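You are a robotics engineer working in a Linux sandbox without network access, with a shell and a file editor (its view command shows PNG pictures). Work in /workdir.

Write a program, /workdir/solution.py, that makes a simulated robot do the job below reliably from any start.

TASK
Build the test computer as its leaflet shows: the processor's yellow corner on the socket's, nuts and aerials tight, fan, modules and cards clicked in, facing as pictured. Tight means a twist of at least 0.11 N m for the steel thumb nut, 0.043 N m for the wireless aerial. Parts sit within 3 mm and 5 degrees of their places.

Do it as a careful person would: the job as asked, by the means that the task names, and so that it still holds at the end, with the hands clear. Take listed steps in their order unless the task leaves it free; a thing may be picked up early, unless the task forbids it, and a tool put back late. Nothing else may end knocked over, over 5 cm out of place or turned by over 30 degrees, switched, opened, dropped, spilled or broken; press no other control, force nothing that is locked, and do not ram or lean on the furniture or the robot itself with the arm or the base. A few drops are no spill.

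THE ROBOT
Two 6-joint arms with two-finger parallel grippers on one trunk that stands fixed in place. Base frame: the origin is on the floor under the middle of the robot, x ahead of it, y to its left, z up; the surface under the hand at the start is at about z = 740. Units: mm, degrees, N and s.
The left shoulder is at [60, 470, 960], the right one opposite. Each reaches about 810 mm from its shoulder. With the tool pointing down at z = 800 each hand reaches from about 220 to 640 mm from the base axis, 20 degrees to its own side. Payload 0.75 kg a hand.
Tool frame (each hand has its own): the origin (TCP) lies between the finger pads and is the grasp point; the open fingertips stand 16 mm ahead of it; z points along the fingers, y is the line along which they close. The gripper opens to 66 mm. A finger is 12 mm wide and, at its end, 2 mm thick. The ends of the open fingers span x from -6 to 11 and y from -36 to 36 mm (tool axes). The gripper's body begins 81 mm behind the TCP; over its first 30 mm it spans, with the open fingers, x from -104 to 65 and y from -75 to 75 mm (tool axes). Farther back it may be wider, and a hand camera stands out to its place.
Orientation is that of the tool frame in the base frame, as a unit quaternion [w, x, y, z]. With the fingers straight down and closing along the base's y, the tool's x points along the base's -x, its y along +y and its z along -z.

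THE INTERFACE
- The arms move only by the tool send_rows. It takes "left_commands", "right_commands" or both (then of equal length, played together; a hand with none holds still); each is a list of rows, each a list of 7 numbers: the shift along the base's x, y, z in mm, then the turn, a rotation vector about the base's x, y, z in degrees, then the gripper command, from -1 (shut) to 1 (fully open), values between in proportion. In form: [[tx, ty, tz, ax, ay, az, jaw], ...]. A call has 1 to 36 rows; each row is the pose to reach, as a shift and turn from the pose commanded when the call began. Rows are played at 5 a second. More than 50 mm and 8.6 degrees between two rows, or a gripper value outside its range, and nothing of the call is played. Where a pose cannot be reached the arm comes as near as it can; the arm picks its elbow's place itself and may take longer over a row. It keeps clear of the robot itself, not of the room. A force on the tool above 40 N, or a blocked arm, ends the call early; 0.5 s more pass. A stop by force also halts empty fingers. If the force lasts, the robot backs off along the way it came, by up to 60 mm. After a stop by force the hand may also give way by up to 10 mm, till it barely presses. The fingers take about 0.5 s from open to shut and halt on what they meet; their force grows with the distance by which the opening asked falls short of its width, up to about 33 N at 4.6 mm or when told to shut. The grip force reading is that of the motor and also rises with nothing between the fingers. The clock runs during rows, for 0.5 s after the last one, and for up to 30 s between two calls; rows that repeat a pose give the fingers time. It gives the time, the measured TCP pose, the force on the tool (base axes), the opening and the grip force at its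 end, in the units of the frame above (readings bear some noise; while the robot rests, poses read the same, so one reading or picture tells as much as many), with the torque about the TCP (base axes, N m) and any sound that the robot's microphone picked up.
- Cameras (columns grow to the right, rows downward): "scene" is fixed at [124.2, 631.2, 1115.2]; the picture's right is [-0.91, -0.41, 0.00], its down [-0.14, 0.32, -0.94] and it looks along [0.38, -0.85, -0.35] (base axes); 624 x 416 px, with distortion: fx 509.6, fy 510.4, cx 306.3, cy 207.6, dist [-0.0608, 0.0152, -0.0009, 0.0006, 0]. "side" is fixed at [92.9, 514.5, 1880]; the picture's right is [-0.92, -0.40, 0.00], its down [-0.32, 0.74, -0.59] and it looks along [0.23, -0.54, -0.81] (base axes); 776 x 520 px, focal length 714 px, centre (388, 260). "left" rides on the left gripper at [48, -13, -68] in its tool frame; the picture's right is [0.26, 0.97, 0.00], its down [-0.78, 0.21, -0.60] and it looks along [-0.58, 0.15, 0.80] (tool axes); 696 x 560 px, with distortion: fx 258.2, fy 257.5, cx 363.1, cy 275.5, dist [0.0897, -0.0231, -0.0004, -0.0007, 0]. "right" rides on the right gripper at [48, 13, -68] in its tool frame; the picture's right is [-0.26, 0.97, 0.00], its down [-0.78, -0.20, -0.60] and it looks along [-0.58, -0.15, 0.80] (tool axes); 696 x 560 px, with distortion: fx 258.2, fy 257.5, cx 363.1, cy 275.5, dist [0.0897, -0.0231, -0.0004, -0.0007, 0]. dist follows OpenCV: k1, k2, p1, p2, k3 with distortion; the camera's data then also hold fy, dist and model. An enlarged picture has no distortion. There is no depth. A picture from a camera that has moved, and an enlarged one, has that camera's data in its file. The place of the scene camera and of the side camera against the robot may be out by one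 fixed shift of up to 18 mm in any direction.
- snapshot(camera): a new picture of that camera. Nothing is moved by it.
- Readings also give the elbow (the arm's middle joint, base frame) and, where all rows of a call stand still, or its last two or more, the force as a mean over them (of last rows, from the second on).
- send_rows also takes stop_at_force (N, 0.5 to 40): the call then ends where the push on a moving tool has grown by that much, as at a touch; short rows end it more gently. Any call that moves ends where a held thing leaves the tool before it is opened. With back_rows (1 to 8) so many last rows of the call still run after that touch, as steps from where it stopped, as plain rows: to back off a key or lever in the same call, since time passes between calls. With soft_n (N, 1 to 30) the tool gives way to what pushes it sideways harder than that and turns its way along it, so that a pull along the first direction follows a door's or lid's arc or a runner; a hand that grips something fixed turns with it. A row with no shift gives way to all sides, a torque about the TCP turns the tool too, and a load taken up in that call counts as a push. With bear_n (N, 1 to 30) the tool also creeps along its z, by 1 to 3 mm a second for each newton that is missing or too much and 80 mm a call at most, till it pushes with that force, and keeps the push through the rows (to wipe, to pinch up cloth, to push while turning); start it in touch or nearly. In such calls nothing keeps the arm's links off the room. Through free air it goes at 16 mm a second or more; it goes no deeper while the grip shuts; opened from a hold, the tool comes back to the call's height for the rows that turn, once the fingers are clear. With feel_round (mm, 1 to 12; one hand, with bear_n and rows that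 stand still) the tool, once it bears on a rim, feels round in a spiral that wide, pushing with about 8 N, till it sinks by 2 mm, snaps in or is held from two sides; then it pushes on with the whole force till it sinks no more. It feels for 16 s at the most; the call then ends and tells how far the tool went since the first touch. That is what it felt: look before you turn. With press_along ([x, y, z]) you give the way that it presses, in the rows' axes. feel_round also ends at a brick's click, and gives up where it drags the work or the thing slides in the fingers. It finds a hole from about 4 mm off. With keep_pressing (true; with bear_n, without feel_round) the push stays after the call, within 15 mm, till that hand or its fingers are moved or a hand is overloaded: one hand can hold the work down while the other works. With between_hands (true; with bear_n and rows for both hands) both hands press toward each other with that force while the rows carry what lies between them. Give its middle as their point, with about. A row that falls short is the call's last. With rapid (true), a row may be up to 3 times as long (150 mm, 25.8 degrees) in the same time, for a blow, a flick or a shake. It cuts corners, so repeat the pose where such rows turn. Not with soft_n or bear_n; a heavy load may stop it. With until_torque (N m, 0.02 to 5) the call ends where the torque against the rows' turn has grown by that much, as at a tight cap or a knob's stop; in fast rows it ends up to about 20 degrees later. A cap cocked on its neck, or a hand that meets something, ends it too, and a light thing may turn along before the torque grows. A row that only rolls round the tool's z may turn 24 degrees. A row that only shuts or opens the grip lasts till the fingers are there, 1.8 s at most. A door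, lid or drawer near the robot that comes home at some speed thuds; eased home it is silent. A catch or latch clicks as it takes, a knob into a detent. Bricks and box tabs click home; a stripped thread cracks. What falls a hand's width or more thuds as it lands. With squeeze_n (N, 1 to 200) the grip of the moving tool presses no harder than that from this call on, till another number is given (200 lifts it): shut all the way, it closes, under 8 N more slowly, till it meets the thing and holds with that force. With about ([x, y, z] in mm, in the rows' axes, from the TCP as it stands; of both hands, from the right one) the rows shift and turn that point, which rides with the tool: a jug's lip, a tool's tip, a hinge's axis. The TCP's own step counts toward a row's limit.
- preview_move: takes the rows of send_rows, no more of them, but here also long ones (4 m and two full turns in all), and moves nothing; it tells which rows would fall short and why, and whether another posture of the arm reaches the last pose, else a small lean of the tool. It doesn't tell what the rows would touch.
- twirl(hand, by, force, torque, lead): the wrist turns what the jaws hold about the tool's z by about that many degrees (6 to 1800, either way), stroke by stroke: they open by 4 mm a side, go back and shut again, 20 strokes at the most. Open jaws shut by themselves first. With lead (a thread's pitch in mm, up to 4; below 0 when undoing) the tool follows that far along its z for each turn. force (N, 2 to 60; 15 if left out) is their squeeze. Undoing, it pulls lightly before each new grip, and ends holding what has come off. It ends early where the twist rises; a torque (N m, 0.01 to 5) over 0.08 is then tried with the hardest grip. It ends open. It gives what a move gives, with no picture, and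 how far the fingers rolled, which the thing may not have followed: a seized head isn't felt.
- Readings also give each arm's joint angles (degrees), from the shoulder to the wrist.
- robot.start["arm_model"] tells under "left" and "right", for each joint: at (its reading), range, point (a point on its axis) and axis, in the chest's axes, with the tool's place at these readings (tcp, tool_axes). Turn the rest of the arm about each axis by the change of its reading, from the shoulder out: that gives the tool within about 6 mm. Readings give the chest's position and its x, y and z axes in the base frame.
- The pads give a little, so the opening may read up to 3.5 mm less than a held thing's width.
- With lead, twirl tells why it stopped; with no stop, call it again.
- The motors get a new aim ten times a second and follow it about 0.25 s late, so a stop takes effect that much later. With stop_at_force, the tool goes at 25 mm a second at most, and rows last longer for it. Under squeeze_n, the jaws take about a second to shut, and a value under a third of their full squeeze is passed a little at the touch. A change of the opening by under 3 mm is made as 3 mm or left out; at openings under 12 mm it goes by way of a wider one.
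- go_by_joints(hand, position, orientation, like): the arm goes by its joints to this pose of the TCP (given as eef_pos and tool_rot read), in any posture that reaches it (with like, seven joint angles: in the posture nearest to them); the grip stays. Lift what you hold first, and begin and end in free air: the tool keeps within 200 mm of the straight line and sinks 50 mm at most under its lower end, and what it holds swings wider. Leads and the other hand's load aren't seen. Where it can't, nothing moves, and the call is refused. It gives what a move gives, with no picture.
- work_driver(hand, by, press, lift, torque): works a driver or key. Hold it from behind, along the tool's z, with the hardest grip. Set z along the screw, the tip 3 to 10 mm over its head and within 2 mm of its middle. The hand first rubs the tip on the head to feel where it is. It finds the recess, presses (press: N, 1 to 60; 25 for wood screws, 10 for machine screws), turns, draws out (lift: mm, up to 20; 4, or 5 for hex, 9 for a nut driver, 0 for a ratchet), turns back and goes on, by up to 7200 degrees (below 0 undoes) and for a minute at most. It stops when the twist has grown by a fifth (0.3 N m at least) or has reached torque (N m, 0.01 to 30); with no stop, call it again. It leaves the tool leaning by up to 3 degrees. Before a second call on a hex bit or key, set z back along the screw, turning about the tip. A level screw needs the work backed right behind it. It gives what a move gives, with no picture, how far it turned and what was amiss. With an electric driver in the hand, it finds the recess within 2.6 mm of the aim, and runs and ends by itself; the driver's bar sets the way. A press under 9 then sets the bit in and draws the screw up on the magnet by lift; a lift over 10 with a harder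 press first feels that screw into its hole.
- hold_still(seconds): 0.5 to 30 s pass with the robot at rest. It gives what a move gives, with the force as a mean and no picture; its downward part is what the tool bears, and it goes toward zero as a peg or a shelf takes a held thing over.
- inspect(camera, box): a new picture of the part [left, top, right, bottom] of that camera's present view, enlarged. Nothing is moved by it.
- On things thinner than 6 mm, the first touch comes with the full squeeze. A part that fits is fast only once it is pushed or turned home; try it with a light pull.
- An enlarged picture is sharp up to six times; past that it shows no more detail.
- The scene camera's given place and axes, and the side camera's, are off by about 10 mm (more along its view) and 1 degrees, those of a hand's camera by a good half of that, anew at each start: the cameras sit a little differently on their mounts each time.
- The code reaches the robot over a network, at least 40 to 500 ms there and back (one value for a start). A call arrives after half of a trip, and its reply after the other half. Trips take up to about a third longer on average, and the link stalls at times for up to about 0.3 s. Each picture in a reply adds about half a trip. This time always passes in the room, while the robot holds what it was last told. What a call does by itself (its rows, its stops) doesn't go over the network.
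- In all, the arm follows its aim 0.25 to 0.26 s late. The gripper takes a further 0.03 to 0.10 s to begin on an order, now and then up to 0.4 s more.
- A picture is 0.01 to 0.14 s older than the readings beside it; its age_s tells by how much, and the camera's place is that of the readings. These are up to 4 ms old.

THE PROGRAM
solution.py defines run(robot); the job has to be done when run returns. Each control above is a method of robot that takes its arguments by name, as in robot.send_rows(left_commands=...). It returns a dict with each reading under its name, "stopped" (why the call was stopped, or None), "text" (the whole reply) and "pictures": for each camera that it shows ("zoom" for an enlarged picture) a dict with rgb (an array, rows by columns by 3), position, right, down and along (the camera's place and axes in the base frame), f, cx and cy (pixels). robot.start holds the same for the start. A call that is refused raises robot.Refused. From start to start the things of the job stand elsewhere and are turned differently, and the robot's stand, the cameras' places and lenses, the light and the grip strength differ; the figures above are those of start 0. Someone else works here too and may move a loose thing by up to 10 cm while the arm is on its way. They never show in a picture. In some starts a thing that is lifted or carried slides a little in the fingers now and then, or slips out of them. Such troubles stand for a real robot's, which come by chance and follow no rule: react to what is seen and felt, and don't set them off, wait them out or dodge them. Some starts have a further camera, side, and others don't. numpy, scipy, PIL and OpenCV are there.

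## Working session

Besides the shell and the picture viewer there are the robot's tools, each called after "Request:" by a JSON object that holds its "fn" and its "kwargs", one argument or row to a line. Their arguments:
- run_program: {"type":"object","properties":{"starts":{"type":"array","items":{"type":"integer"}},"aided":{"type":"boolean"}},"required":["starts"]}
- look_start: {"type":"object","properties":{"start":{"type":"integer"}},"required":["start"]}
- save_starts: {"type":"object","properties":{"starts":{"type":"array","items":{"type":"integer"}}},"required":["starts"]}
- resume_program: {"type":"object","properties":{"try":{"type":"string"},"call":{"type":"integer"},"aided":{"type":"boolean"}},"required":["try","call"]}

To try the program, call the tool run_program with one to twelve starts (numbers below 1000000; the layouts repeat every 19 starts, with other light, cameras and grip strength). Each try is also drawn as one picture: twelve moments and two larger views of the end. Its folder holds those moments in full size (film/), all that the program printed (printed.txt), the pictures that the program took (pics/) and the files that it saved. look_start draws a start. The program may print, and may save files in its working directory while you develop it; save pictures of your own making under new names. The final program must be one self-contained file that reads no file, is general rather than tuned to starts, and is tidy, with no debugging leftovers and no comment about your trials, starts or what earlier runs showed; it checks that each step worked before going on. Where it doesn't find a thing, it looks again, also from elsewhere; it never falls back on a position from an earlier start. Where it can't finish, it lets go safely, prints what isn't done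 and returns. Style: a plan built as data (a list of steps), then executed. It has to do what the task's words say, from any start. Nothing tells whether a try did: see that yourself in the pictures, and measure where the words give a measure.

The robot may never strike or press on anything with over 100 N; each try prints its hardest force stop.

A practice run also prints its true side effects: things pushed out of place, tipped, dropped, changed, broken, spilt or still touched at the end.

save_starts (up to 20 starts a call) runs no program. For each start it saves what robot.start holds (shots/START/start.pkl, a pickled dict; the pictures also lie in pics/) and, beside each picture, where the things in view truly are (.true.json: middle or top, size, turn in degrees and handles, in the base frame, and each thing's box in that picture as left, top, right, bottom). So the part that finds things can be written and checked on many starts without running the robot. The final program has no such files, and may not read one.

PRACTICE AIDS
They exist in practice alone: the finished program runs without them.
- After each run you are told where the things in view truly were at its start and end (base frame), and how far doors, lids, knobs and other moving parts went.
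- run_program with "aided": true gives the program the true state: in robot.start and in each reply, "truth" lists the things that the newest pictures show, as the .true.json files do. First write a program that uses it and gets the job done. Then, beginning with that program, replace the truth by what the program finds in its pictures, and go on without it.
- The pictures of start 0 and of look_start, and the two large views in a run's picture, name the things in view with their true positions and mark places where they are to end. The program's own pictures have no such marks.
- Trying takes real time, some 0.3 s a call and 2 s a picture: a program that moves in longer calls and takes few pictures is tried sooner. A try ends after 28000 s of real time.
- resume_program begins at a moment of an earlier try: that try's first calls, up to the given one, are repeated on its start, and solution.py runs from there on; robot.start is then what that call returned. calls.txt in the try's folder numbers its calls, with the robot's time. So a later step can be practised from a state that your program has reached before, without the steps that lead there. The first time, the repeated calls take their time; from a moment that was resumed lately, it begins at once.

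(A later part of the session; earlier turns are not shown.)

```bash
cd /workdir && cat src/p_hold.py src/q_build.py src/r_run.py
```

```text
from o_plan import *


# ---------------------------------------------------------------- taking, passing on and letting go

DOWN = np.array([0, 0, -1.0])
PINCH = pose((3.5, 0, 12))
BACKS = (45, 30, 60, 80, 100, 18)       # from how far back a hand may come in


def above(frame, height):
    return shifted(frame, -height * DOWN)


def backed(tool, distance):
    return tool @ pose((0, 0, -distance))


def pinched(arm, in_hand):
    """The pose in the hand that is nearest to a given one and lies flat between the pads."""
    nominal = inverse(PINCH) @ inverse(arm.grip)
    step = offset(np.eye(4), inverse(PINCH) @ in_hand @ inverse(nominal))
    return PINCH @ nudged(np.eye(4), step * [1, 0, 1, 0, 1, 0]) @ nominal


def hiders(cell, part):
    return [(thing.shape.solids, thing.frame) for thing in cell.things if thing.frame is not None and thing is not part
            and norm(thing.middle - part.middle) < thing.shape.radius + part.shape.radius + 60]


def spread_between(shape, one, other):
    """How far the corners of a shape lie apart at two poses, at the most."""
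    return norm(carry(one, shape.corners) - carry(other, shape.corners), axis=1).max()


def measure(cell, part, views, swing=8):
    """Fits a held part's pose in the hand to some views, that hand's first; gives how well the edges support it.

    The part may have swung between the pads by about so many degrees.
    """
    arm, shape, random = part.holder, part.shape, np.random.default_rng(0)
    pinch, expected = arm.tool @ PINCH, arm.tool @ pinched(arm, arm.in_hand)
    slopes = block_diag(pinch[:3, :3].T, pinch[:3, :3].T)
    slopes[:3, 3:] = pinch[:3, :3].T @ np.radians(np.cross(np.eye(3), pinch[:3, 3] - expected[:3, 3])).T
    belief = slopes.T @ trust((4, 0.3, 4), (1.5, swing, 1.5)) @ slopes
    sharp, own, others = [view.close or view for view in views], views[0].doubt, hiders(cell, part)
    for view, enlarged in zip(views, sharp):
        enlarged.doubt = 0.1 if view.arm is arm else np.hypot(own, view.doubt)
    search = Search(sharp, [], [], (0, 0), (5, 5))

    def slid(starts, count, spreads):
        """The likeliest of many poses that lie slid between the pads from some poses."""
        slides = random.normal(size=(count, 6)) * [1, 0, 1, 0, swing / 4, 0] * np.resize(spreads, (count, 1))
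        slides = np.array([pinch @ nudged(np.eye(4), slide) for slide in slides]) @ inverse(pinch)
        frames = (slides[:, None] @ starts).reshape(-1, 4, 4)
        return frames[np.argsort(-search.edge_score(shape, frames, sharp, 100))]

    def worth(found):
        change = np.tanh(spread_between(shape, found[0], expected) / 5) * (0.02 if len(views) > 1 else 0.1)
        return found[1] * (0.15 + search.colour_score(shape, found[0][None], sharp, 900)[0]) * (1 - change)

    def best_of(starts):
        return max((fit(shape, start, sharp, (1.2, 0.8, 0.5, 0.3, 0.25), (expected, belief), others) for start in starts), key=worth)
    starts = []
    for start in slid(expected[None], 4000, (1.5, 3, 4, 7))[:150]:
        if len(starts) < 10 and all(spread_between(shape, start, other) > 3 for other in starts):
            starts.append(start)
    frame, support = best_of([expected] + [slid(start[None], 8 * swing, 0.6)[0] for start in starts])
    sight = unit(frame[:3, 3] - views[0].camera[:3, 3])
    for _ in range(2):
        frame, support = best_of([shifted(frame, step * sight) for step in (-3, -1.5, 0, 1.5, 3)])
    arm.in_hand, part.frame = inverse(arm.tool) @ frame, frame
    return support


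def around(part, frame=None):
    """Points that frame a part in a picture."""
    shape = part.shape
    return carry(part.frame if frame is None else frame, shape.middle + 1.2 * (shape.corners - shape.middle))


def gauge(cell, part, watcher=None):
    """Sees how a part lies in the hand, again if it has slid; the other hand may watch from the side."""
    check_hold(cell, part.holder)
    for swing in (8, 8, 45):
        before = part.frame
        views = [close_view(cell, arm, around(part)) for arm in (part.holder, watcher) if arm]
        support = measure(cell, part, views, swing)
        if support > 0.35 and (spread_between(part.shape, before, part.frame) < 4 or swing > 8):
            break


def check_hold(cell, arm):
    """Makes sure that a part is still between the fingers."""
    part = arm.held
    if part and not -4.5 < arm.gap - arm.width < 2.5:
        arm.held, part.holder = None, None
        part.frame = None
        raise Setback(f"the {part.name} has slipped from the {arm.side} hand")


def come_near(cell, arm, poses):
    """Takes an arm through free air to the first of some poses that it can get to."""
    for frame in poses:
        if arm.margin(frame) > -1:
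            with contextlib.suppress(NoWay):
                return cell.travel(arm, frame)
    raise NoWay(f"no free way for the {arm.side} arm")


def take(cell, arm, part, grip, width, gap):
    """Closes a hand on a part, whether that lies or is held out by the other hand."""
    cell.jaws(arm, gap)
    come_near(cell, arm, [backed(part.frame @ grip, back) for back in BACKS])
    if part.holder:
        gauge(cell, part, arm)
    view = close_view(cell, arm, around(part)).sharpest(part.middle)
    view.doubt = 0.05
    place, support = fit(part.shape, part.frame, [view], (2, 1.2, 0.7, 0.4), (part.frame, trust(1.2, 2)), hiders(cell, part))
    if support < 0.3:
        raise Setback(f"the {part.name} is not where it was")
    tool = place @ grip
    landed = cell.land(arm, tool, tool[:3, 2], (14, 8, 4), [(0, 0, TIP)], (1.3, 1.1))
    arm.grip, arm.width = grip, width
    if landed and gap > width + 9:
        cell.jaws(arm, width + 6)
    in_hand = pinched(arm, inverse(arm.tool) @ place)
    if landed:
        cell.jaws(arm, 0)
    if not (landed and -4.5 < arm.gap - width < 4):
        cell.grips[part.kind].shun(grip)
        cell.jaws(arm, gap)
        draw_back(cell, arm, part)
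        raise Setback(f"the {arm.side} hand did not get hold of the {part.name}")
    arm.held, arm.in_hand, arm.width, arm.hold_failed = part, in_hand, max(width, arm.gap), False
    part.holder = arm


def draw_back(cell, arm, part):
    """Draws an open hand back from a part, as far as it takes to be clear of it."""
    tool, balls = arm.tool_at(arm.aim), hand_balls(arm.sign, arm.gap)
    skin = carry(inverse(tool) @ part.frame, part.shape.skin)
    within = TIP - skin[np.abs(skin[:, 0]) < 30, 2].min(initial=TIP)
    for back in (max(40, within + 12), 40, 25, 15):
        way = np.array(between(tool, backed(tool, back), 5))
        if arm.margin(way[-1]) > -2 and (back == 15 or cell.room(carry_balls(way, balls), [part]).min() > 0):
            return cell.line(arm, way[-1], 8, relax=True)


def let_go(cell, arm, gap, place=None):
    """Opens a hand and draws it back; the part stays at a place, or in the other hand."""
    part, arm.held = arm.held, None
    if part.holder is arm:
        part.holder, part.frame = None, place
    cell.jaws(arm, gap)
    draw_back(cell, arm, part)


def pick_up(cell, arm, part, grips):
    _, tools, gaps = hold_costs(cell, arm, part, part.frame, grips)
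    part.frame = tools[0] @ inverse(grips.frames[0])
    take(cell, arm, part, grips.frames[0], grips.widths[0], gaps[0])
    cell.line(arm, above(arm.tool_at(arm.aim), 20), 5, relax=True)
    gauge(cell, part)


def place_for_hand(cell, part, place):
    """The one of a place's like poses that suits the hand that holds a part, and the opening to let go with there."""
    arm = part.holder
    grips = cell.grips[part.kind].with_taken(inverse(arm.in_hand), arm.width).only([-1])
    costs, tools, gaps = hold_costs(cell, arm, part, place, grips)
    if not np.isfinite(costs[0]):
        raise Setback(f"the {part.name} has shifted in the {arm.side} hand")
    return tools[0] @ arm.in_hand, gaps[0]


def carry_over(cell, part, place, heights):
    """Brings a held part over a place."""
    arm, place = part.holder, place_for_hand(cell, part, place)[0]
    come_near(cell, arm, [above(place, height) @ inverse(arm.in_hand) for height in heights])
    check_hold(cell, arm)


def ease_down(cell, part, place, low, patience):
    """Lowers a held part to a height over a place, and stirs it where it sticks; gives the height that it gets to."""
    arm, stuck = part.holder, 0
    grip, height = inverse(arm.in_hand), part.frame[2, 3] - place[2, 3]
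    while height > low + 0.7 and stuck <= patience:
        if stuck < 2:
            lower = above(place, max(height - 3.5, low - 0.5)) @ grip
            cell.press(arm, [lower] * 3, place[:3, 3], 2 * stuck)
        else:
            angles, radius = np.arange(1, 17) * np.pi / 4, 0.8 * (stuck - 1)
            stirs = np.c_[np.cos(angles), np.sin(angles), np.zeros((16, 3)), np.sin(1.5 * angles) * 40 / (30 + part.shape.radius)]
            frames = [nudged(above(place, height - 1), radius * stir) @ grip for stir in (*stirs, *np.zeros((2, 6)))]
            cell.press(arm, frames, place[:3, 3], 2.5)
        before, height = height, part.frame[2, 3] - place[2, 3]
        stuck = stuck + 1 if height > before - 0.7 else 0
    return height
from p_hold import *


# ---------------------------------------------------------------- building the parts in

STROKE_STEP = 6     # degrees a row, in turning a part down its thread


class Thread(typing.NamedTuple):
    travel: float       # how far the part goes down its thread
    pitch: float
    squeeze: float      # the grip, which slips before the thread can strip
    twist: float        # the torque at which a stroke ends


class Step(typing.NamedTuple):
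    title: str
    kind: Kind
    place: np.ndarray   # where the part comes to sit; one with a thread, before it is turned
    mouth: float        # how far above that it enters
    play: float         # by how much it may miss sideways there
    catch: float = 0.0  # how far above its place it meets a catch that it has to be pushed past
    thread: Thread = None
    onto: Kind = None   # the part that it lies on


def foot_of(part):
    """Some points at the lower end of a part, in its own frame."""
    low = part.shape.points[part.shape.points[:, 2] < 5]
    return low[pick_some(12, len(low))]


def misfit(part, place, frame):
    """How far a pose is from a place: sideways, in height, in angle, and in the height of its body's highest corner."""
    step, body = offset(place, frame), part.shape.solids[0]
    angle = np.degrees(np.arccos(min(frame[2, 2], 1))) if part.kind.round else norm(step[3:])
    return np.array([norm(step[:2]), abs(step[2]), angle, step[2] + np.abs(frame[2, :2]) @ body[3:5]])


def push_home(cell, part, place):
    """Pushes a held part down harder and harder till it clicks, or stands on a rim; gives whether it clicked."""
    arm, force, heights = part.holder, 0, []
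    for more in range(4, 37, 4):
        heights.append(part.frame[2, 3] - place[2, 3])
        gives_way = misfit(part, place, part.frame)[0] > 4 or heights[-1] < -4
        if "snap" in cell.heard or gives_way or (force >= 16 and heights[-1] > max(heights[1] - 0.5, 3)):
            break
        tool = above(place, max(heights[-1] - 1, 0)) @ inverse(arm.in_hand)
        cell.press(arm, [tool] * 4, place[:3, 3], [(force + more) / 2, more, more, more])
        force = more
    tool = above(place, max(part.frame[2, 3] - place[2, 3], 0)) @ inverse(arm.in_hand)
    cell.press(arm, [tool] * 4, place[:3, 3], force * np.array([0.6, 0.3, 0, 0]))
    return "snap" in cell.heard


def seen_at(cell, part, place, arms):
    """The pose near a place at which the hands' cameras see a part, and how well its edges support that."""
    views = [close_view(cell, arm, around(part, place)) for arm in arms if arm]
    length = part.shape.solids[0, 3]
    starts = [place] + [place @ pose((0, 0, 2.5), ry(np.degrees(rise / length))) for rise in (-2.5, 2.5) if length > 30]
    return max((fit(part.shape, start, [view.close or view for view in views], (2.5, 1.5, 1, 0.6, 0.35),
                    (start, trust(1.5, 3)), hiders(cell, part)) for start in starts), key=lambda found: found[1])


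def check_seat(cell, part, place, arms, allowed):
    """Makes sure by the look of it that a part sits in its place."""
    frame, support = seen_at(cell, part, place, arms)
    if support < 0.3 or (misfit(part, place, frame) > allowed).any():
        part.frame = place
        locate(cell, part)
        if (misfit(part, place, part.frame) > allowed).any():
            raise Setback(f"the {part.name} does not sit in its place")
    part.frame = place


def true_place(cell, step, arms):
    """A step's place, moved with the part that it lies on."""
    for base in cell.things:
        if step.onto and base.kind is step.onto:
            step_aside = offset(base.frame, seen_at(cell, base, base.frame, arms)[0])
            return nudged(step.place, np.clip(step_aside * [1, 1, 0, 0, 0, 1], -1.3, 1.3))
    return step.place


def set_in(cell, part, step):
    """Lines a held part up with its place, lowers it, clicks it in where that is asked, and lets go."""
    arm, foot = part.holder, foot_of(part)
    carry_over(cell, part, step.place, step.mouth + np.array([14, 20, 9]))
    watcher = vantage(cell, [cell.other(arm)], part, carry(part.frame, foot), [(arm.tool @ arm.eye)[:3, 3]], -0.5)
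    goal, cell.heard = true_place(cell, step, (arm, watcher)), ""
    for attempt in range(4):
        gauge(cell, part, watcher)
        place, gap = place_for_hand(cell, part, goal)
        cell.land(arm, above(place, step.mouth + 2.5) @ inverse(arm.in_hand), DOWN, (8, 4), carry(arm.in_hand, foot),
                  (step.play, 2))
        ease_down(cell, part, place, step.catch, 1 if step.catch and not attempt else 4)
        gauge(cell, part, watcher)
        aside, height, angle, _ = misfit(part, place, part.frame)
        if (height < step.mouth + 1 and aside < 3.5 and angle < 6 and push_home(cell, part, place)
                if step.catch else height < min(0.5 * step.mouth, 2)) or "snap" in cell.heard:
            let_go(cell, arm, gap, place)
            return check_seat(cell, part, place, (arm, watcher), (4, 3, 8, 3.5) if step.catch else (2, 1.5, 3.5, 2))
        cell.line(arm, above(arm.tool, step.mouth + 14 - height), 5, relax=True)
    arm.hold_failed = True
    raise Setback(f"the {part.name} does not go in")


def put_down(cell, part, place):
    """Stands a held part in a holder, which is tried but once, or lays it on the table."""
    arm = part.holder
    if any(place is holder for holder in part.holders):
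        part.holders = [holder for holder in part.holders if holder is not place]
        return set_in(cell, part, Step("", part.kind, place, TAB, 1.1))
    carry_over(cell, part, place, (20, 15, 30))
    gauge(cell, part)
    place, gap = place_for_hand(cell, part, place)
    cell.close_in(arm, above(place, 2) @ inverse(arm.in_hand), DOWN, (10, 5))
    ease_down(cell, part, place, -5, 1)
    let_go(cell, arm, gap, place)


def hand_over(cell, part, grip, width, place):
    giver, taker = part.holder, cell.other(part.holder)
    cell.travel(giver, place @ inverse(giver.in_hand))
    check_hold(cell, giver)
    take(cell, taker, part, grip, width, min(width + 10, OPEN))
    let_go(cell, giver, min(giver.width + 10, OPEN))
    gauge(cell, part)


def bring(cell, part, goal, pushed=False):
    """Takes a part from grip to grip till it is held by one that suits a goal; without a goal, sets it aside."""
    for _ in range(12):
        if not part.holder:
            locate(cell, part)
        arm, grips, action, target = Transfer(cell, part, goal, pushed).solve()
        if not part.holder:
            pick_up(cell, arm, part, grips)
        elif action == "hand over":
            hand_over(cell, part, *target)
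        elif action == "put down":
            put_down(cell, part, target)
            if goal is None:
                return
        else:
            return
    raise Setback(f"the {part.name} does not get into a fitting grip")


def longest_run(good):
    """Where the longest stretch of true values begins, and its length, for each row."""
    lengths = np.zeros((len(good), good.shape[1] + 1), int)
    for column in reversed(range(good.shape[1])):
        lengths[:, column] = (lengths[:, column + 1] + 1) * good[:, column]
    return lengths.argmax(1), lengths.max(1)


def best_stroke(cell, part, seat):
    """The arm, opening and tool poses, in the part's frame, that turn a round part clockwise by the most at one go."""
    grips = cell.grips[part.kind]
    grips = grips.only(grips.frames[:, 2, 2] < -0.25)
    turns = np.array([pose(rotation=rz(-angle)) for angle in range(0, 720, STROKE_STEP)])
    poses = turns @ grips.frames[:, None]
    prices = 25 * grips.flaws + 150 * (1 + grips.frames[:, 2, 2])
    options, best = [], (-np.inf, None)
    for arm in cell.arms:
        good = arm.margin(pose((0, 0, 8)) @ part.frame @ poses) > 2
        good[good] = arm.margin(seat @ poses[good]) > 2
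        worths = np.minimum(STROKE_STEP * longest_run(good)[1], 290) - prices
        options += [(worth, arm, index, good[index]) for index, worth in enumerate(worths) if good[index].any()]
    for hope, arm, index, good in sorted(options, key=lambda option: -option[0])[:150]:
        for spare, price in ((14, 0), (8, 25)) if hope > best[0] else ():
            balls = hand_balls(arm.sign, grips.widths[index] + spare)
            room = cell.room(carry_balls(seat @ poses[index, :len(turns) // 2], balls), [part]) - needed_room(balls)
            (first,), (count,) = longest_run(good[None] & np.tile(room.min(1) > 2, 2))
            count = min(count, 290 // STROKE_STEP)
            worth = STROKE_STEP * count - prices[index] - price
            if count > 3 and worth > best[0]:
                best = worth, (arm, grips.widths[index], spare, poses[index, first:first + count])
    if best[1] is None:
        raise Setback(f"there is no room to turn the {part.name}")
    return best[1]


def tighten(cell, part, step):
    """Turns a part down its thread, stroke by stroke, till two fresh grips in a row meet the twist that is asked."""
    thread, start = step.thread, step.place
    seat = above(start, -thread.travel)
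    arm, width, spare, stroke = best_stroke(cell, part, seat)
    cell.go(cell.other(arm), cell.other(arm).rest)
    cell.jaws(arm, width + spare)
    come_near(cell, arm, [backed(start @ stroke[0], back) for back in BACKS])
    turned, stops, place = 0.0, 0, start
    while stops < 2:
        if turned > 360 * (1.6 * thread.travel / thread.pitch + 1):
            raise Setback(f"the {part.name} does not get tight")
        cell.look(arm)
        tool = place @ stroke[0]
        if (np.abs(carry(inverse(tool), arm.tool[:3, 3])) > (2, 1.3, 2.5)).any():
            cell.land(arm, tool, tool[:3, 2], (14, 8, 4) if turned == 0 else (7, 3.5), [(0, 0, TIP)], (1.3, 2))
        cell.jaws(arm, 0, squeeze_n=thread.squeeze)
        if not -4.5 < arm.gap - width < 2.5:
            cell.jaws(arm, width + spare, squeeze_n=200)
            draw_back(cell, arm, part)
            raise Setback(f"the {arm.side} hand did not get hold of the {part.name}")
        try:
            cell.send(arm, [arm.read_for(place @ grip) for grip in stroke[1:]], until_torque=thread.twist)
            done, stops = len(stroke) - 1, 0
        except Stopped as stop:
            done = np.argmin([apart(place @ grip, arm.tool)[1] for grip in stroke])
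            stops = (stops + 1 if done <= 4 else 1) * ("torque" in str(stop))
        cell.jaws(arm, width + spare, squeeze_n=200)
        turned += STROKE_STEP * max(done, 1)
        place = part.frame = above(start, -min(thread.pitch * turned / 360, thread.travel))
        if stops < 2:
            cell.send(arm, [arm.read_for(place @ grip) for grip in [*stroke[done::-1], stroke[0]]], relax=True)
    draw_back(cell, arm, part)
    check_seat(cell, part, seat, (arm,), (2.5, 2, 4.5, 3))
from q_build import *


# ---------------------------------------------------------------- the job

def card_step(title, kind, slot):
    x, y, length, width = SLOTS[slot]
    return Step(title, kind, pose((x, y, SLOT_TOP - TAB), rz(0 if length > width else -90)), TAB, 0.9, catch=4.5)


PLAN = [
    Step("processor into its socket", PROCESSOR, pose((*SOCKET, 33.6)), 3, 0.7),
    Step("heat sink onto the studs", SINK, pose((*SOCKET, 39.6)), 15, 0.9),
    *[Step(f"{which} thumb nut tight", NUT, pose((*stud, 47)), 8.4, 0.7, thread=Thread(4.9, 0.8, 200, 0.13))
      for which, stud in zip(("near", "far"), STUDS)],
    Step("fan clicked onto the heat sink", FAN, pose((*SOCKET, 62.8)), 6.5, 0.6, catch=2, onto=SINK),
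    card_step("left memory stick clicked in", MEMORY, "left memory"),
    card_step("right memory stick clicked in", MEMORY, "right memory"),
    card_step("orange module clicked in", ORANGE, "orange"),
    card_step("yellow module clicked in", YELLOW, "yellow"),
    card_step("graphics card clicked in", GRAPHICS, "graphics"),
    card_step("sound card clicked in", SOUND, "sound"),
    *[Step(f"{which} aerial tight", AERIAL, pose((*post, 44)), 6.2, 0.8, thread=Thread(1.8, 0.6, 26, 0.06))
      for which, post in zip(("far", "near"), POSTS[::-1])],
]


def covers(part, other):
    """Whether another part lies on a part or over it."""
    lifted = np.vstack([carry(above(part.frame, height), part.shape.skin[::3]) for height in (6, 12, 20)])
    return depth_in(other.shape.solids, carry(inverse(other.frame), lifted)).min() < -1


def choose_part(cell, step):
    """The part for a step: one that is in hand, else the nearest of its kind that lies free."""
    loose = [thing for thing in cell.things if thing.kind and not thing.fitted]

    def trouble(part):
        if part.frame is None:
            return 2000
        covered = any(other is not part and other.frame is not None and covers(part, other) for other in loose)
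        return norm(part.middle - step.place[:3, 3]) + 1000 * covered - 5000 * bool(part.holder)
    return min((part for part in loose if part.kind is step.kind), key=trouble)


def clear_round(cell, part, place, reach):
    """Sets aside the loose parts that lie on a part, or within some reach of it or of its place."""
    for other in cell.things:
        if other.kind and other is not part and not other.fitted and other.frame is not None and part.frame is not None:
            balls = carry_balls(np.array([part.frame, place]), part.shape.balls)
            if covers(part, other) or ball_gap(balls, carry_balls(other.frame, other.shape.balls)).min() + 9 < reach:
                empty_hands(cell)
                bring(cell, other, None)


def empty_hands(cell):
    for arm in cell.arms:
        if arm.held:
            bring(cell, arm.held, None)


def carry_out(cell, step):
    """Does a step, and goes at it anew after each setback."""
    part, reach = None, -99
    for _ in range(10):
        try:
            for arm in cell.arms:
                check_hold(cell, arm)
            if not (part and part.fitted):
                part = choose_part(cell, step)
                if not part.holder:
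                    empty_hands(cell)
                clear_round(cell, part, step.place, reach)
                bring(cell, part, step.place, step.catch > 0)
                set_in(cell, part, step)
                part.fitted = True
            if step.thread:
                tighten(cell, part, step)
            return
        except (Setback, ValueError) as setback:
            print(f"{step.title}: {setback}")
            if isinstance(setback, NoRoom):
                reach = max(reach, 0) + 25
    raise Setback("a step has failed too often")


def set_down(cell, arm):
    """Lowers what a hand holds straight down till it stands on something, and lets go."""
    with contextlib.suppress(Setback):
        ease_down(cell, arm.held, above(arm.held.frame, -250), 0, 1)
    let_go(cell, arm, min(arm.width + 12, OPEN), arm.held.frame)


def withdraw(cell):
    """Puts down what the hands still hold and takes them away from the work."""
    for arm in cell.arms * 2:
        with contextlib.suppress(Setback, ValueError):
            check_hold(cell, arm)
            if arm.held:
                bring(cell, arm.held, None)
        with contextlib.suppress(Setback):
            if arm.held:
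                set_down(cell, arm)
            cell.go(arm, arm.rest)


def run(robot):
    cell, done = Cell(robot), 0
    cell.grips = all_grips()
    try:
        take_stock(cell)
        for step in PLAN:
            carry_out(cell, step)
            done += 1
    except Setback as setback:
        print(f"Not done, as {setback}: " + ", ".join(step.title for step in PLAN[done:]))
    withdraw(cell)
```

```bash
cd /workdir && cat src/l_survey.py src/m_grips.py src/n_scene.py
```

```text
from k_cell import *


# ---------------------------------------------------------------- the first look round

SPOTS = [(150, 40), (130, 210), (130, 370), (0, 300), (-130, 370), (-130, 220), (-160, 50)]
UNSEEN = Thing("unseen things", Shape([box(0, 0, 600, 1000, 0, 115)], spacing=100), np.eye(4), veil=1)


def leaflet_shape():
    """The room behind the tray in which the leaflet leans."""
    return Shape([box(290 + 0.35 * low, 0, 240 - 0.7 * low, 480, low, low + 27) for low in range(0, 270, 27)], spacing=60)


def viewpoints(cell, arm, target, distance, steepness=(0, 15, 30, 45), rolls=(-60, -30, 0, 30, 60), room=15):
    """Tool poses, within reach and clear of everything, from which a point shows ahead of the fingers."""
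    directions = [rz(heading) @ ry(-tilt) @ [0, 0, -1.0] for tilt in steepness
                  for heading in (range(0, 360, 30) if tilt else [0])]
    ahead = pose(-(arm.eye[:3, 3] + distance * unit([-0.12, 0, 1])))
    frames = np.array([pose(target, facing(direction, roll + 30 * arm.sign)) @ ahead
                       for direction in directions for roll in rolls])
    frames = frames[arm.margin(frames) > 2]
    if len(frames):
        frames = frames[cell.room(carry_balls(frames, cell.load_balls(arm))).min(1) > room]
    return frames


def effort(arm, frames):
    """About how far an arm has to go to each pose."""
    return norm((arm.true_joints(frames) - arm.read) * [10, 10, 8, 4, 4, 3], axis=-1)


def find_mainboard(cell, arm):
    """Finds the mainboard for one arm, and its camera's place on the gripper."""
    pictures = [cell.robot.start["pictures"][arm.side]]
    for x, y, height in ((330, 110, 270), (390, 40, 300), (300, 220, 330), (420, 160, 330), (270, 30, 260)):
        on_table = arm.base @ pose((x, -y * arm.sign, TABLE + height), facing(rz(25 * arm.sign) @ ry(-28) @ [0, 0, -1], 0))
        if arm.margin(on_table) < 0:
            continue
        cell.travel(arm, on_table)
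        pictures.append(cell.robot.snapshot(camera=arm.side)["pictures"][arm.side])
        arm.eye, support = eye_in_tool(pictures[-3:], arm.mount, arm.gap)
        view = cell.view_of(arm, pictures[-1])
        patch_found = green_patch(view, PCB)
        if support < 0.4 or patch_found is None:
            continue
        middle, angle = patch_found
        for quarter in (0, 90, -90, 180):
            board = pose((*middle, 0), rz(angle + quarter)) @ pose((0, -15, 0))
            guess = cell.view_of(arm, pictures[-1])
            guess.camera = inverse(board) @ view.camera
            found = board_by_specks(guess, 30, 3, tries=250)
            if found and found[1] >= 14:
                arm.rough_base = inverse(board) @ arm.rough_base
                arm.learn(guess.read, found[0], found[2])
                return
    raise Setback(f"the {arm.side} hand does not see the mainboard")


def calibrate(cell, arm):
    """Looks at the mainboard from several sides, to learn the arm's errors."""
    views, seen = [], [arm.read]
    for index, (x, y) in enumerate(((-40, 40), (30, 0), (-40, -30), (0, 70), (-50, 10), (20, 50), (-20, -20)) * 2):
        if len(arm.sightings) >= 7:
            break
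        frames = viewpoints(cell, arm, (x, 15 - y * arm.sign, PCB), (230, 270)[index % 2], (0, 20, 38), room=25)
        if not len(frames):
            continue
        novelty = cdist(arm.true_joints(frames) * [3, 2, 1.5, 1, 1, 0.7], np.array(seen) * [3, 2, 1.5, 1, 1, 0.7]).min(1)
        cell.travel(arm, frames[np.argmax(np.minimum(novelty, 45 + 12 * len(seen)) - 0.05 * effort(arm, frames))])
        seen.append(arm.read)
        views.append(cell.look(arm, (14, 2) if len(arm.sightings) < 3 else (5, 0.7)))
    if len(arm.sightings) < 4:
        raise Setback(f"the {arm.side} hand sees too little of the mainboard")
    arm.eye = refine_eye([view.picture for view in views], arm.eye, arm.gap)
    return views


def refine_eye(pictures, eye, gap):
    frame, _ = fit(Fingers(gap), np.eye(4), [View(picture, eye) for picture in pictures], (0.3, 0.15),
                      (np.eye(4), trust(2, 0.5)))
    return inverse(frame) @ eye


def survey(cell, arm, spots):
    """Pictures of some spots of the table."""
    views = []
    for x, y in spots:
        for distance in (290, 340, 400):
            frames = viewpoints(cell, arm, (x, y, MAT), distance, (0, 12, 24, 36), room=25)
            if len(frames):
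                cell.travel(arm, frames[np.argmin(effort(arm, frames) + 900 * frames[:, 2, 2])])
                views.append(cell.look(arm))
                break
    return views


def look_round(cell):
    """Finds the mainboard with both hands and takes pictures of all the table around it."""
    for arm in cell.arms:
        cell.go(arm, arm.rest)
        arm.rough_base, arm.errors, arm.sightings = pose((0, 0, -TABLE)), np.zeros(21), []
    cell.things, views = [], []
    for arm in cell.arms:
        find_mainboard(cell, arm)
        other = cell.other(arm)
        if not other.sightings:
            other.rough_base = arm.base
        cell.things = [UNSEEN, Thing("leaflet", leaflet_shape(), np.eye(4)), Thing("deck", DECK, arm.base)]
        views += calibrate(cell, arm)
        views += survey(cell, arm, [(x, -y * arm.sign) for x, y in SPOTS])
        cell.go(arm, arm.rest)
    for view in views:
        view.arm.local = np.eye(4)
        if not view.anchored:
            view.camera = view.arm.tool_at(view.read) @ view.arm.eye
    for arm in cell.arms:
        arm.mat = mat_colour([view for view in views if view.arm is arm])
    for view in views:
        view.mat = view.arm.mat
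    return views
from l_survey import *


# ---------------------------------------------------------------- ways to hold the parts

PAD = np.array([(x, 0, z) for z in (15.7, 14, 11, 7, 3) for x in (-1, 2, 5, 8)], float)
PAD_WEIGHTS = np.repeat([3, 3, 2, 1, 1], 4) / 40


def needed_room(balls):
    """How far each ball of a hand has to stay from things, in its tool frame."""
    return 0.3 + 0.04 * (TIP - balls[:, 2])


class Grips:
    """The ways to hold a kind of part: the tool's pose in the part's frame, the width, and how poor each grip is."""

    def __init__(self, kind, pinches, alike, weight, centre):
        self.kind, self.weight, self.centre = kind, weight, np.array(centre, float)
        self.alike = np.array([pose(rotation=rz(angle)) for angle in range(0, 360, alike)])
        rows = [row for pinch in pinches for row in self._pinches(*pinch)]
        self.frames, self.widths, self.flaws, self.pushes = (np.array(column) for column in zip(*rows))

    def _pinches(self, solid, axis, spots, depths, flaw, pushes):
        """Grips across an axis of a solid, the fingertips so deep past each spot; pushes: how far off its middle."""
        middle, half = solid[:3], solid[3:6]
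        closing, width = np.eye(3)[axis], 2 * half[axis]
        face = np.where(closing, 99, half if not solid[6] else [3.6, 3.6, half[2]])
        balls = hand_balls(0, width + 6)
        balls, tips = balls[balls[:, 2] < -12], grid((-1.4, 8.4), (-width / 2 - 1, width / 2 + 1), (TIP,))
        for spot, depth, angle, side in itertools.product(spots, depths, range(0, 360, 10), (-1, 1)):
            along = turn(angle * closing) @ np.roll(closing, 1)
            axes = np.stack([np.cross(side * closing, along), side * closing, along], 1)
            frame = pose(np.insert(spot, axis, middle[axis]), axes) @ pose((-3.5, 0, depth - TIP))
            pad = carry(frame, PAD)
            cover = PAD_WEIGHTS * (np.abs(pad - middle) < face + 0.3).all(1)
            if cover.sum() < (0.3 if min(face) > 3.2 else 0.15):
                continue
            touch = cover @ pad / cover.sum()
            if (depth_in(self.kind.shape.solids, carry(frame, balls[:, :3])).min(1) < balls[:, 3] + 1).any():
                continue
            if depth_in(self.kind.shape.solids, carry(frame, tips)).min() < 0.4:
                continue
            lever = norm(np.cross(touch - self.centre, closing))
            yield (frame, width, flaw + 3 * (1 - cover.sum()) ** 2 + 0.06 * self.weight * lever,
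                   abs(touch[0]) <= pushes and along[2] < 0.2)

    def only(self, some):
        fewer = copy.copy(self)
        fewer.frames, fewer.widths, fewer.flaws, fewer.pushes = (
            column[some] for column in (self.frames, self.widths, self.flaws, self.pushes))
        return fewer

    def with_taken(self, frame, width):
        """These grips and, last, one that is already taken and cannot be chosen anew."""
        more = self.only(np.r_[:len(self.frames), np.argmin(norm((self.frames - frame)[:, :3] * [30, 30, 30, 1], axis=(1, 2)))])
        more.frames[-1], more.widths[-1], more.flaws[-1] = frame, width, np.inf
        return more

    def shun(self, frame):
        """Makes the grips that are like one that has failed cost more."""
        unlike = norm((self.alike[:, None] @ self.frames - frame)[..., :3, :] * [15, 15, 15, 1], axis=(2, 3)).min(0)
        self.flaws = self.flaws + 4 * np.exp(-(unlike / 9) ** 2)

    def taken(self, some):
        return np.broadcast_to(np.isinf(self.flaws), some.shape)[some]


def grid(*axes):
    return np.array(list(itertools.product(*axes)), float)


def card_grips(kind, alike, weight, places, others=()):
    body = kind.shape.solids[0]
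    top = kind.shape.high[2]
    faces = (body, 1, grid(places, (top - 10, top - 20)), (6,), 0, max(0.3 * body[3], 10))
    return Grips(kind, [faces, *others], alike, weight, body[:3])


def all_grips():
    def body(kind, index=0):
        return kind.shape.solids[index]
    whole_memory = box(0, 0, 126, 5, 0, 36)[0]
    return {grips.kind: grips for grips in (
        Grips(PROCESSOR, [(body(PROCESSOR), axis, [(0, 4)], (-2.5, -1.6, -0.7, 0.2, 1.1), 0, 99) for axis in (0, 1)],
              360, 0.2, (0, 0, 3)),
        Grips(SINK, [(body(SINK), 1, grid((-12, 0, 12), (9, 15)), (5,), 0, 99),
                     (body(SINK), 0, grid((-12, 0, 12), (15,)), (5,), 1, 99)], 180, 2.5, (0, 0, 9)),
        Grips(NUT, [(body(NUT), 1, grid((0,), (10, 14, 18)), (3, 6), 0, 99),
                    (box(0, 0, 11, 11, 0, 23.7)[0], 2, grid((0,), (0,)), (3,), 2, 99)], 15, 0.3, (0, 0, 13)),
        Grips(FAN, [(body(FAN), 1, grid((-12, 0, 12), (8,)), (3, 5.5), 0, 99)], 90, 0.4, (0, 0, 7)),
        Grips(AERIAL, [(body(AERIAL), 1, grid((0,), (50, 70, 90)), (7,), 0.5, 99),
                       (box(0, 0, 14, 14, 0, 34)[0] + np.eye(7)[6], 1, grid((0,), (14, 26)), (7,), 0, 99)],
              15, 0.2, (0, 0, 45)),
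        card_grips(MEMORY, 180, 0.3, (-56, -38, -18, 0, 18, 38, 56),
                   [(whole_memory, 2, grid((-45, -22, 0, 22, 45), (0,)), (2.5,), 2, -1)]),
        card_grips(YELLOW, 180, 0.3, (-16, 0, 16), [(body(YELLOW), 0, grid((0,), (16, 24, 32)), (2, 5), 0.5, -1),
                                                    (box(0, 0, 49, 14, 0, 40)[0], 2, grid((0,), (0,)), (3,), 2, -1)]),
        card_grips(ORANGE, 180, 0.2, (-5, 0, 5), [(body(ORANGE), 0, grid((0,), (20, 29, 38)), (1.5, 3.5), 0.5, -1),
                                                  (box(0, 0, 22, 9, 0, 46)[0], 2, grid((0,), (0,)), (2.5,), 2, -1)]),
        card_grips(GRAPHICS, 360, 1.5, (-60, -40, -20, 0, 20, 40, 60),
                   [(body(GRAPHICS), 2, grid((-64, -52, 52, 64), (0,)), (4, 7), 1, -1)]),
        card_grips(SOUND, 360, 0.3, (-24, -10, 0, 10, 24), [(box(0, 0, 70, 9, 6, 50)[0], 2, grid((-24, 24), (0,)), (3,), 1, -1)]))}


def reach_costs(arm, place, grips, rise):
    """Tool poses for all grips on a part at a place, and how awkward each is for an arm, whatever is in the way.

    The arm also has to reach each pose raised by rise.
    """
    tools = place @ grips.alike[:, None] @ grips.frames
    costs = np.full(tools.shape[:2], np.inf)
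    some = tools[..., 2, 2] < 0.1
    margin = np.minimum(arm.margin(tools[some]), arm.margin(pose((0, 0, rise)) @ tools[some])) + 1.2 * grips.taken(some)
    costs[some] = np.where(margin > 1.5, 3 * np.exp(-np.abs(margin) / 5) + 2.5 * (1 + tools[some][:, 2, 2]), np.inf)
    return costs, tools


def hold_costs(cell, arm, part, place, grips, rise=20):
    """For each grip, how awkward it is for an arm on a part at a place, with the best tool pose and opening for it."""
    reach, tools = reach_costs(arm, place, grips, rise)
    costs, gaps = np.full(reach.shape, np.inf), np.zeros(reach.shape)
    hopeful = np.isfinite(reach)
    hopeful[hopeful] = cell.room(carry_balls(tools[hopeful], BODY_BALLS), [part]).min(1) > 0
    for spare, price in ((20, 0), (11, 0.7), (6, 2)):
        for width in np.unique(grips.widths):
            some = hopeful & (grips.widths == width) & (costs > price + 1)
            if not some.any():
                continue
            gap = min(width + spare, OPEN)
            balls = np.vstack([hand_balls(arm.sign, gap), hand_balls(arm.sign, width)[:2 * len(FINGER_BALLS)]])
            slack = (cell.room(carry_balls(tools[some], balls), [part]) - needed_room(balls)).min(1) + grips.taken(some)
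            cost = np.where(slack > -2.5, price + 3 * np.exp(-np.maximum(slack, -3) / 2) + 12 * (slack < 0), np.inf)
            gaps[some] = np.where(cost < costs[some], gap, gaps[some])
            costs[some] = np.minimum(costs[some], cost)
    costs += reach
    best = costs.argmin(0), np.arange(len(grips.frames))
    return costs[best], tools[best], gaps[best]
from m_grips import *


# ---------------------------------------------------------------- keeping track of the parts

SURE = 0.3
LEAFLET = Shape([box(0, 0, 1, 420, 0, 297)], spacing=10)


def find_leaflet(views):
    """The leaflet and the room behind it; all the room in which it may lean, if it does not show."""
    lean = pose((-96.4, 0, 5.2), ry(30))
    outline = carry(pose((290, 10, 0)) @ lean, LEAFLET.edges[:, 0])
    views = sorted(views, key=lambda view: -view.shows(view.project(outline)).sum())[:6]
    frames = np.array([pose((x, y, 0), rz(yaw)) @ lean
                       for x, y, yaw in grid(range(235, 350, 5), range(-50, 80, 6), np.arange(-15, 16, 1.5))])
    scores = Search(views, [], []).edge_score(LEAFLET, frames, views, 60)
    frame, support = max((fit(LEAFLET, frame, views, (4, 2.5, 1.5), (frame, trust((10, 10, 1), (0.5, 0.5, 3))))
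                          for frame in frames[np.argsort(-scores)[:4]]), key=lambda found: found[1])
    if support < 0.45:
        return Thing("leaflet", leaflet_shape(), np.eye(4), veil=0.6)
    return Thing("leaflet", Shape([box(47, 0, 100, 426, -10, 300)], spacing=30), frame, veil=0.4)


def search_in(cell, views, without=(), *stretch):
    """A search in some views, in which all things but some are known."""
    known = [thing for thing in cell.things if thing.frame is not None and thing not in (UNSEEN, *without)]
    return Search(views, [(thing.shape, thing.frame) for thing in known],
                  [(FLOOR, np.eye(4), 0.6)] + [(thing.shape, thing.frame, thing.veil) for thing in known], *stretch)


def take_stock(cell):
    """Looks round and finds all the parts."""
    try:
        views = look_round(cell)
    except Setback:
        views = look_round(cell)
    cell.things = [Thing("mainboard", MAINBOARD, np.eye(4), veil=0.4, fitted=True),
                   Thing("tray", TRAY, np.eye(4), veil=1),
                   Thing("deck", DECK, cell.arms[0].base, veil=1), find_leaflet(views)]
    search, doubtful = search_in(cell, views), []
    for kind in KINDS:
        sureness, frame = search.find(kind)
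        cell.things.append(Thing(kind.name, kind.shape, frame, kind))
        if frame is not None:
            search.take(kind.shape, frame)
        if sureness < SURE:
            doubtful.append(cell.things[-1])
    for part in doubtful:
        with watchful(cell), contextlib.suppress(Setback):
            locate(cell, part)


@contextlib.contextmanager
def watchful(cell):
    """Keeps the hands above anything that may lie on the table unseen."""
    cell.things.append(UNSEEN)
    try:
        yield
    finally:
        cell.things.remove(UNSEEN)


def visible_share(cell, arm, eyes, points, part):
    """For each eye, the share of some points that neither the things nor the other arm hide."""
    rays = unit(eyes[:, None] - points)
    steps = np.r_[6:40:6, 45:130:14, 150:260:25][:, None]
    probes = np.insert(points[:, None] + steps * rays[:, :, None], 3, 0, axis=-1)
    free = cell.room(probes, [part, UNSEEN]).min(-1) > 0
    return (free & (ball_gap(probes, cell.arm_balls(cell.other(arm), False)) > 1)).mean(1)


def vantage(cell, arms, part, points, eyes=(), steep=0.0):
    """Takes a hand to where its camera sees some points of a part well, and from another side than some eyes do."""
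    target, options = points.mean(0), []
    for arm in arms:
        frames = np.concatenate([viewpoints(cell, arm, target, distance, (0, 18, 35, 50), room=14).reshape(-1, 4, 4)
                                 for distance in (190, 240, 300, 370)])
        if len(frames):
            frames = frames[ball_gap(carry_balls(frames, coarse_hand(OPEN)), cell.arm_balls(cell.other(arm))) > 25]
        if not len(frames):
            continue
        cameras = (frames @ arm.eye)[:, :3, 3]
        sides = unit(cameras - target)
        novelty = np.minimum(cdist(sides, unit(np.array(eyes) - target)).min(1), 1) if len(eyes) else 0
        worth = novelty + steep * sides[:, 2] - 0.003 * norm(cameras - target, axis=1) - 0.0003 * effort(arm, frames)
        worth -= 0.5 * np.exp(-arm.margin(frames) / 6)
        if part.holder:
            worth += np.minimum(specks_in_sight(frames @ arm.eye), 50) / 60
        some = np.argsort(-worth)[:260]
        worth = worth[some] + 2.5 * visible_share(cell, arm, cameras[some], points, part)
        options += [(worth[index], arm, frames[some[index]]) for index in np.argsort(-worth)[:24:4]]
    for _, arm, frame in sorted(options, key=lambda option: -option[0]):
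        way = cell.route(arm, arm.read_for(frame))
        if way is not None:
            cell.follow(arm, way)
            return arm
    return None


def close_view(cell, arm, points):
    return cell.zoom(cell.look(arm), points)


def examine(cell, part, arms):
    """Looks at a lying part from several sides, and fits it there or nearby; gives how sure that is."""
    views, sureness = [], 0
    for count in range(1, 5):
        points = carry(part.frame, part.shape.points[pick_some(8, len(part.shape.points))])
        eyes = [view.camera[:3, 3] for view in views]
        arm = (vantage(cell, arms[:1], part, points, eyes, 0.2 if views else 2)
               or vantage(cell, arms[1:], part, points, eyes, 0.2 if views else 2))
        if arm is None:
            break
        views.append(close_view(cell, arm, part.middle + 1.25 * (carry(part.frame, part.shape.corners) - part.middle)))
        if count >= (3 if part.kind is NUT else 2):
            search = search_in(cell, views, [part], part.middle[:2] - 130, part.middle[:2] + 130)
            sureness, frame = search.find(part.kind, [part.frame])
            moved = frame is not None and norm(carry(frame, part.shape.middle) - part.middle) > 0.5 * part.shape.radius
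            if sureness > 0.6 * SURE:
                part.frame = frame
            if moved or sureness > SURE or sureness < 0.6 * SURE:
                return 0.99 * SURE * (sureness > 0.6 * SURE) if moved else sureness
    return sureness


def seek(cell, part):
    """Looks over the whole table for a part whose place is not known."""
    part.frame, views = None, []
    with watchful(cell):
        for arm in cell.arms:
            cell.go(cell.other(arm), cell.other(arm).rest)
            views += survey(cell, arm, [(x, -y * arm.sign) for x, y in SPOTS + [(0, 70)]])
    part.frame = search_in(cell, views).find(part.kind)[1]


def locate(cell, part):
    """Makes sure where a lying part is."""
    for attempt in range(5):
        if part.frame is None:
            seek(cell, part)
        if part.frame is not None:
            sureness = examine(cell, part, sorted(cell.arms, key=lambda arm: norm(arm.shoulder - part.middle)))
            if sureness > SURE * (1 - 0.1 * attempt):
                return
            if sureness < 0.6 * SURE:
                part.frame = None
    raise Setback(f"the {part.name} is not to be found")
```

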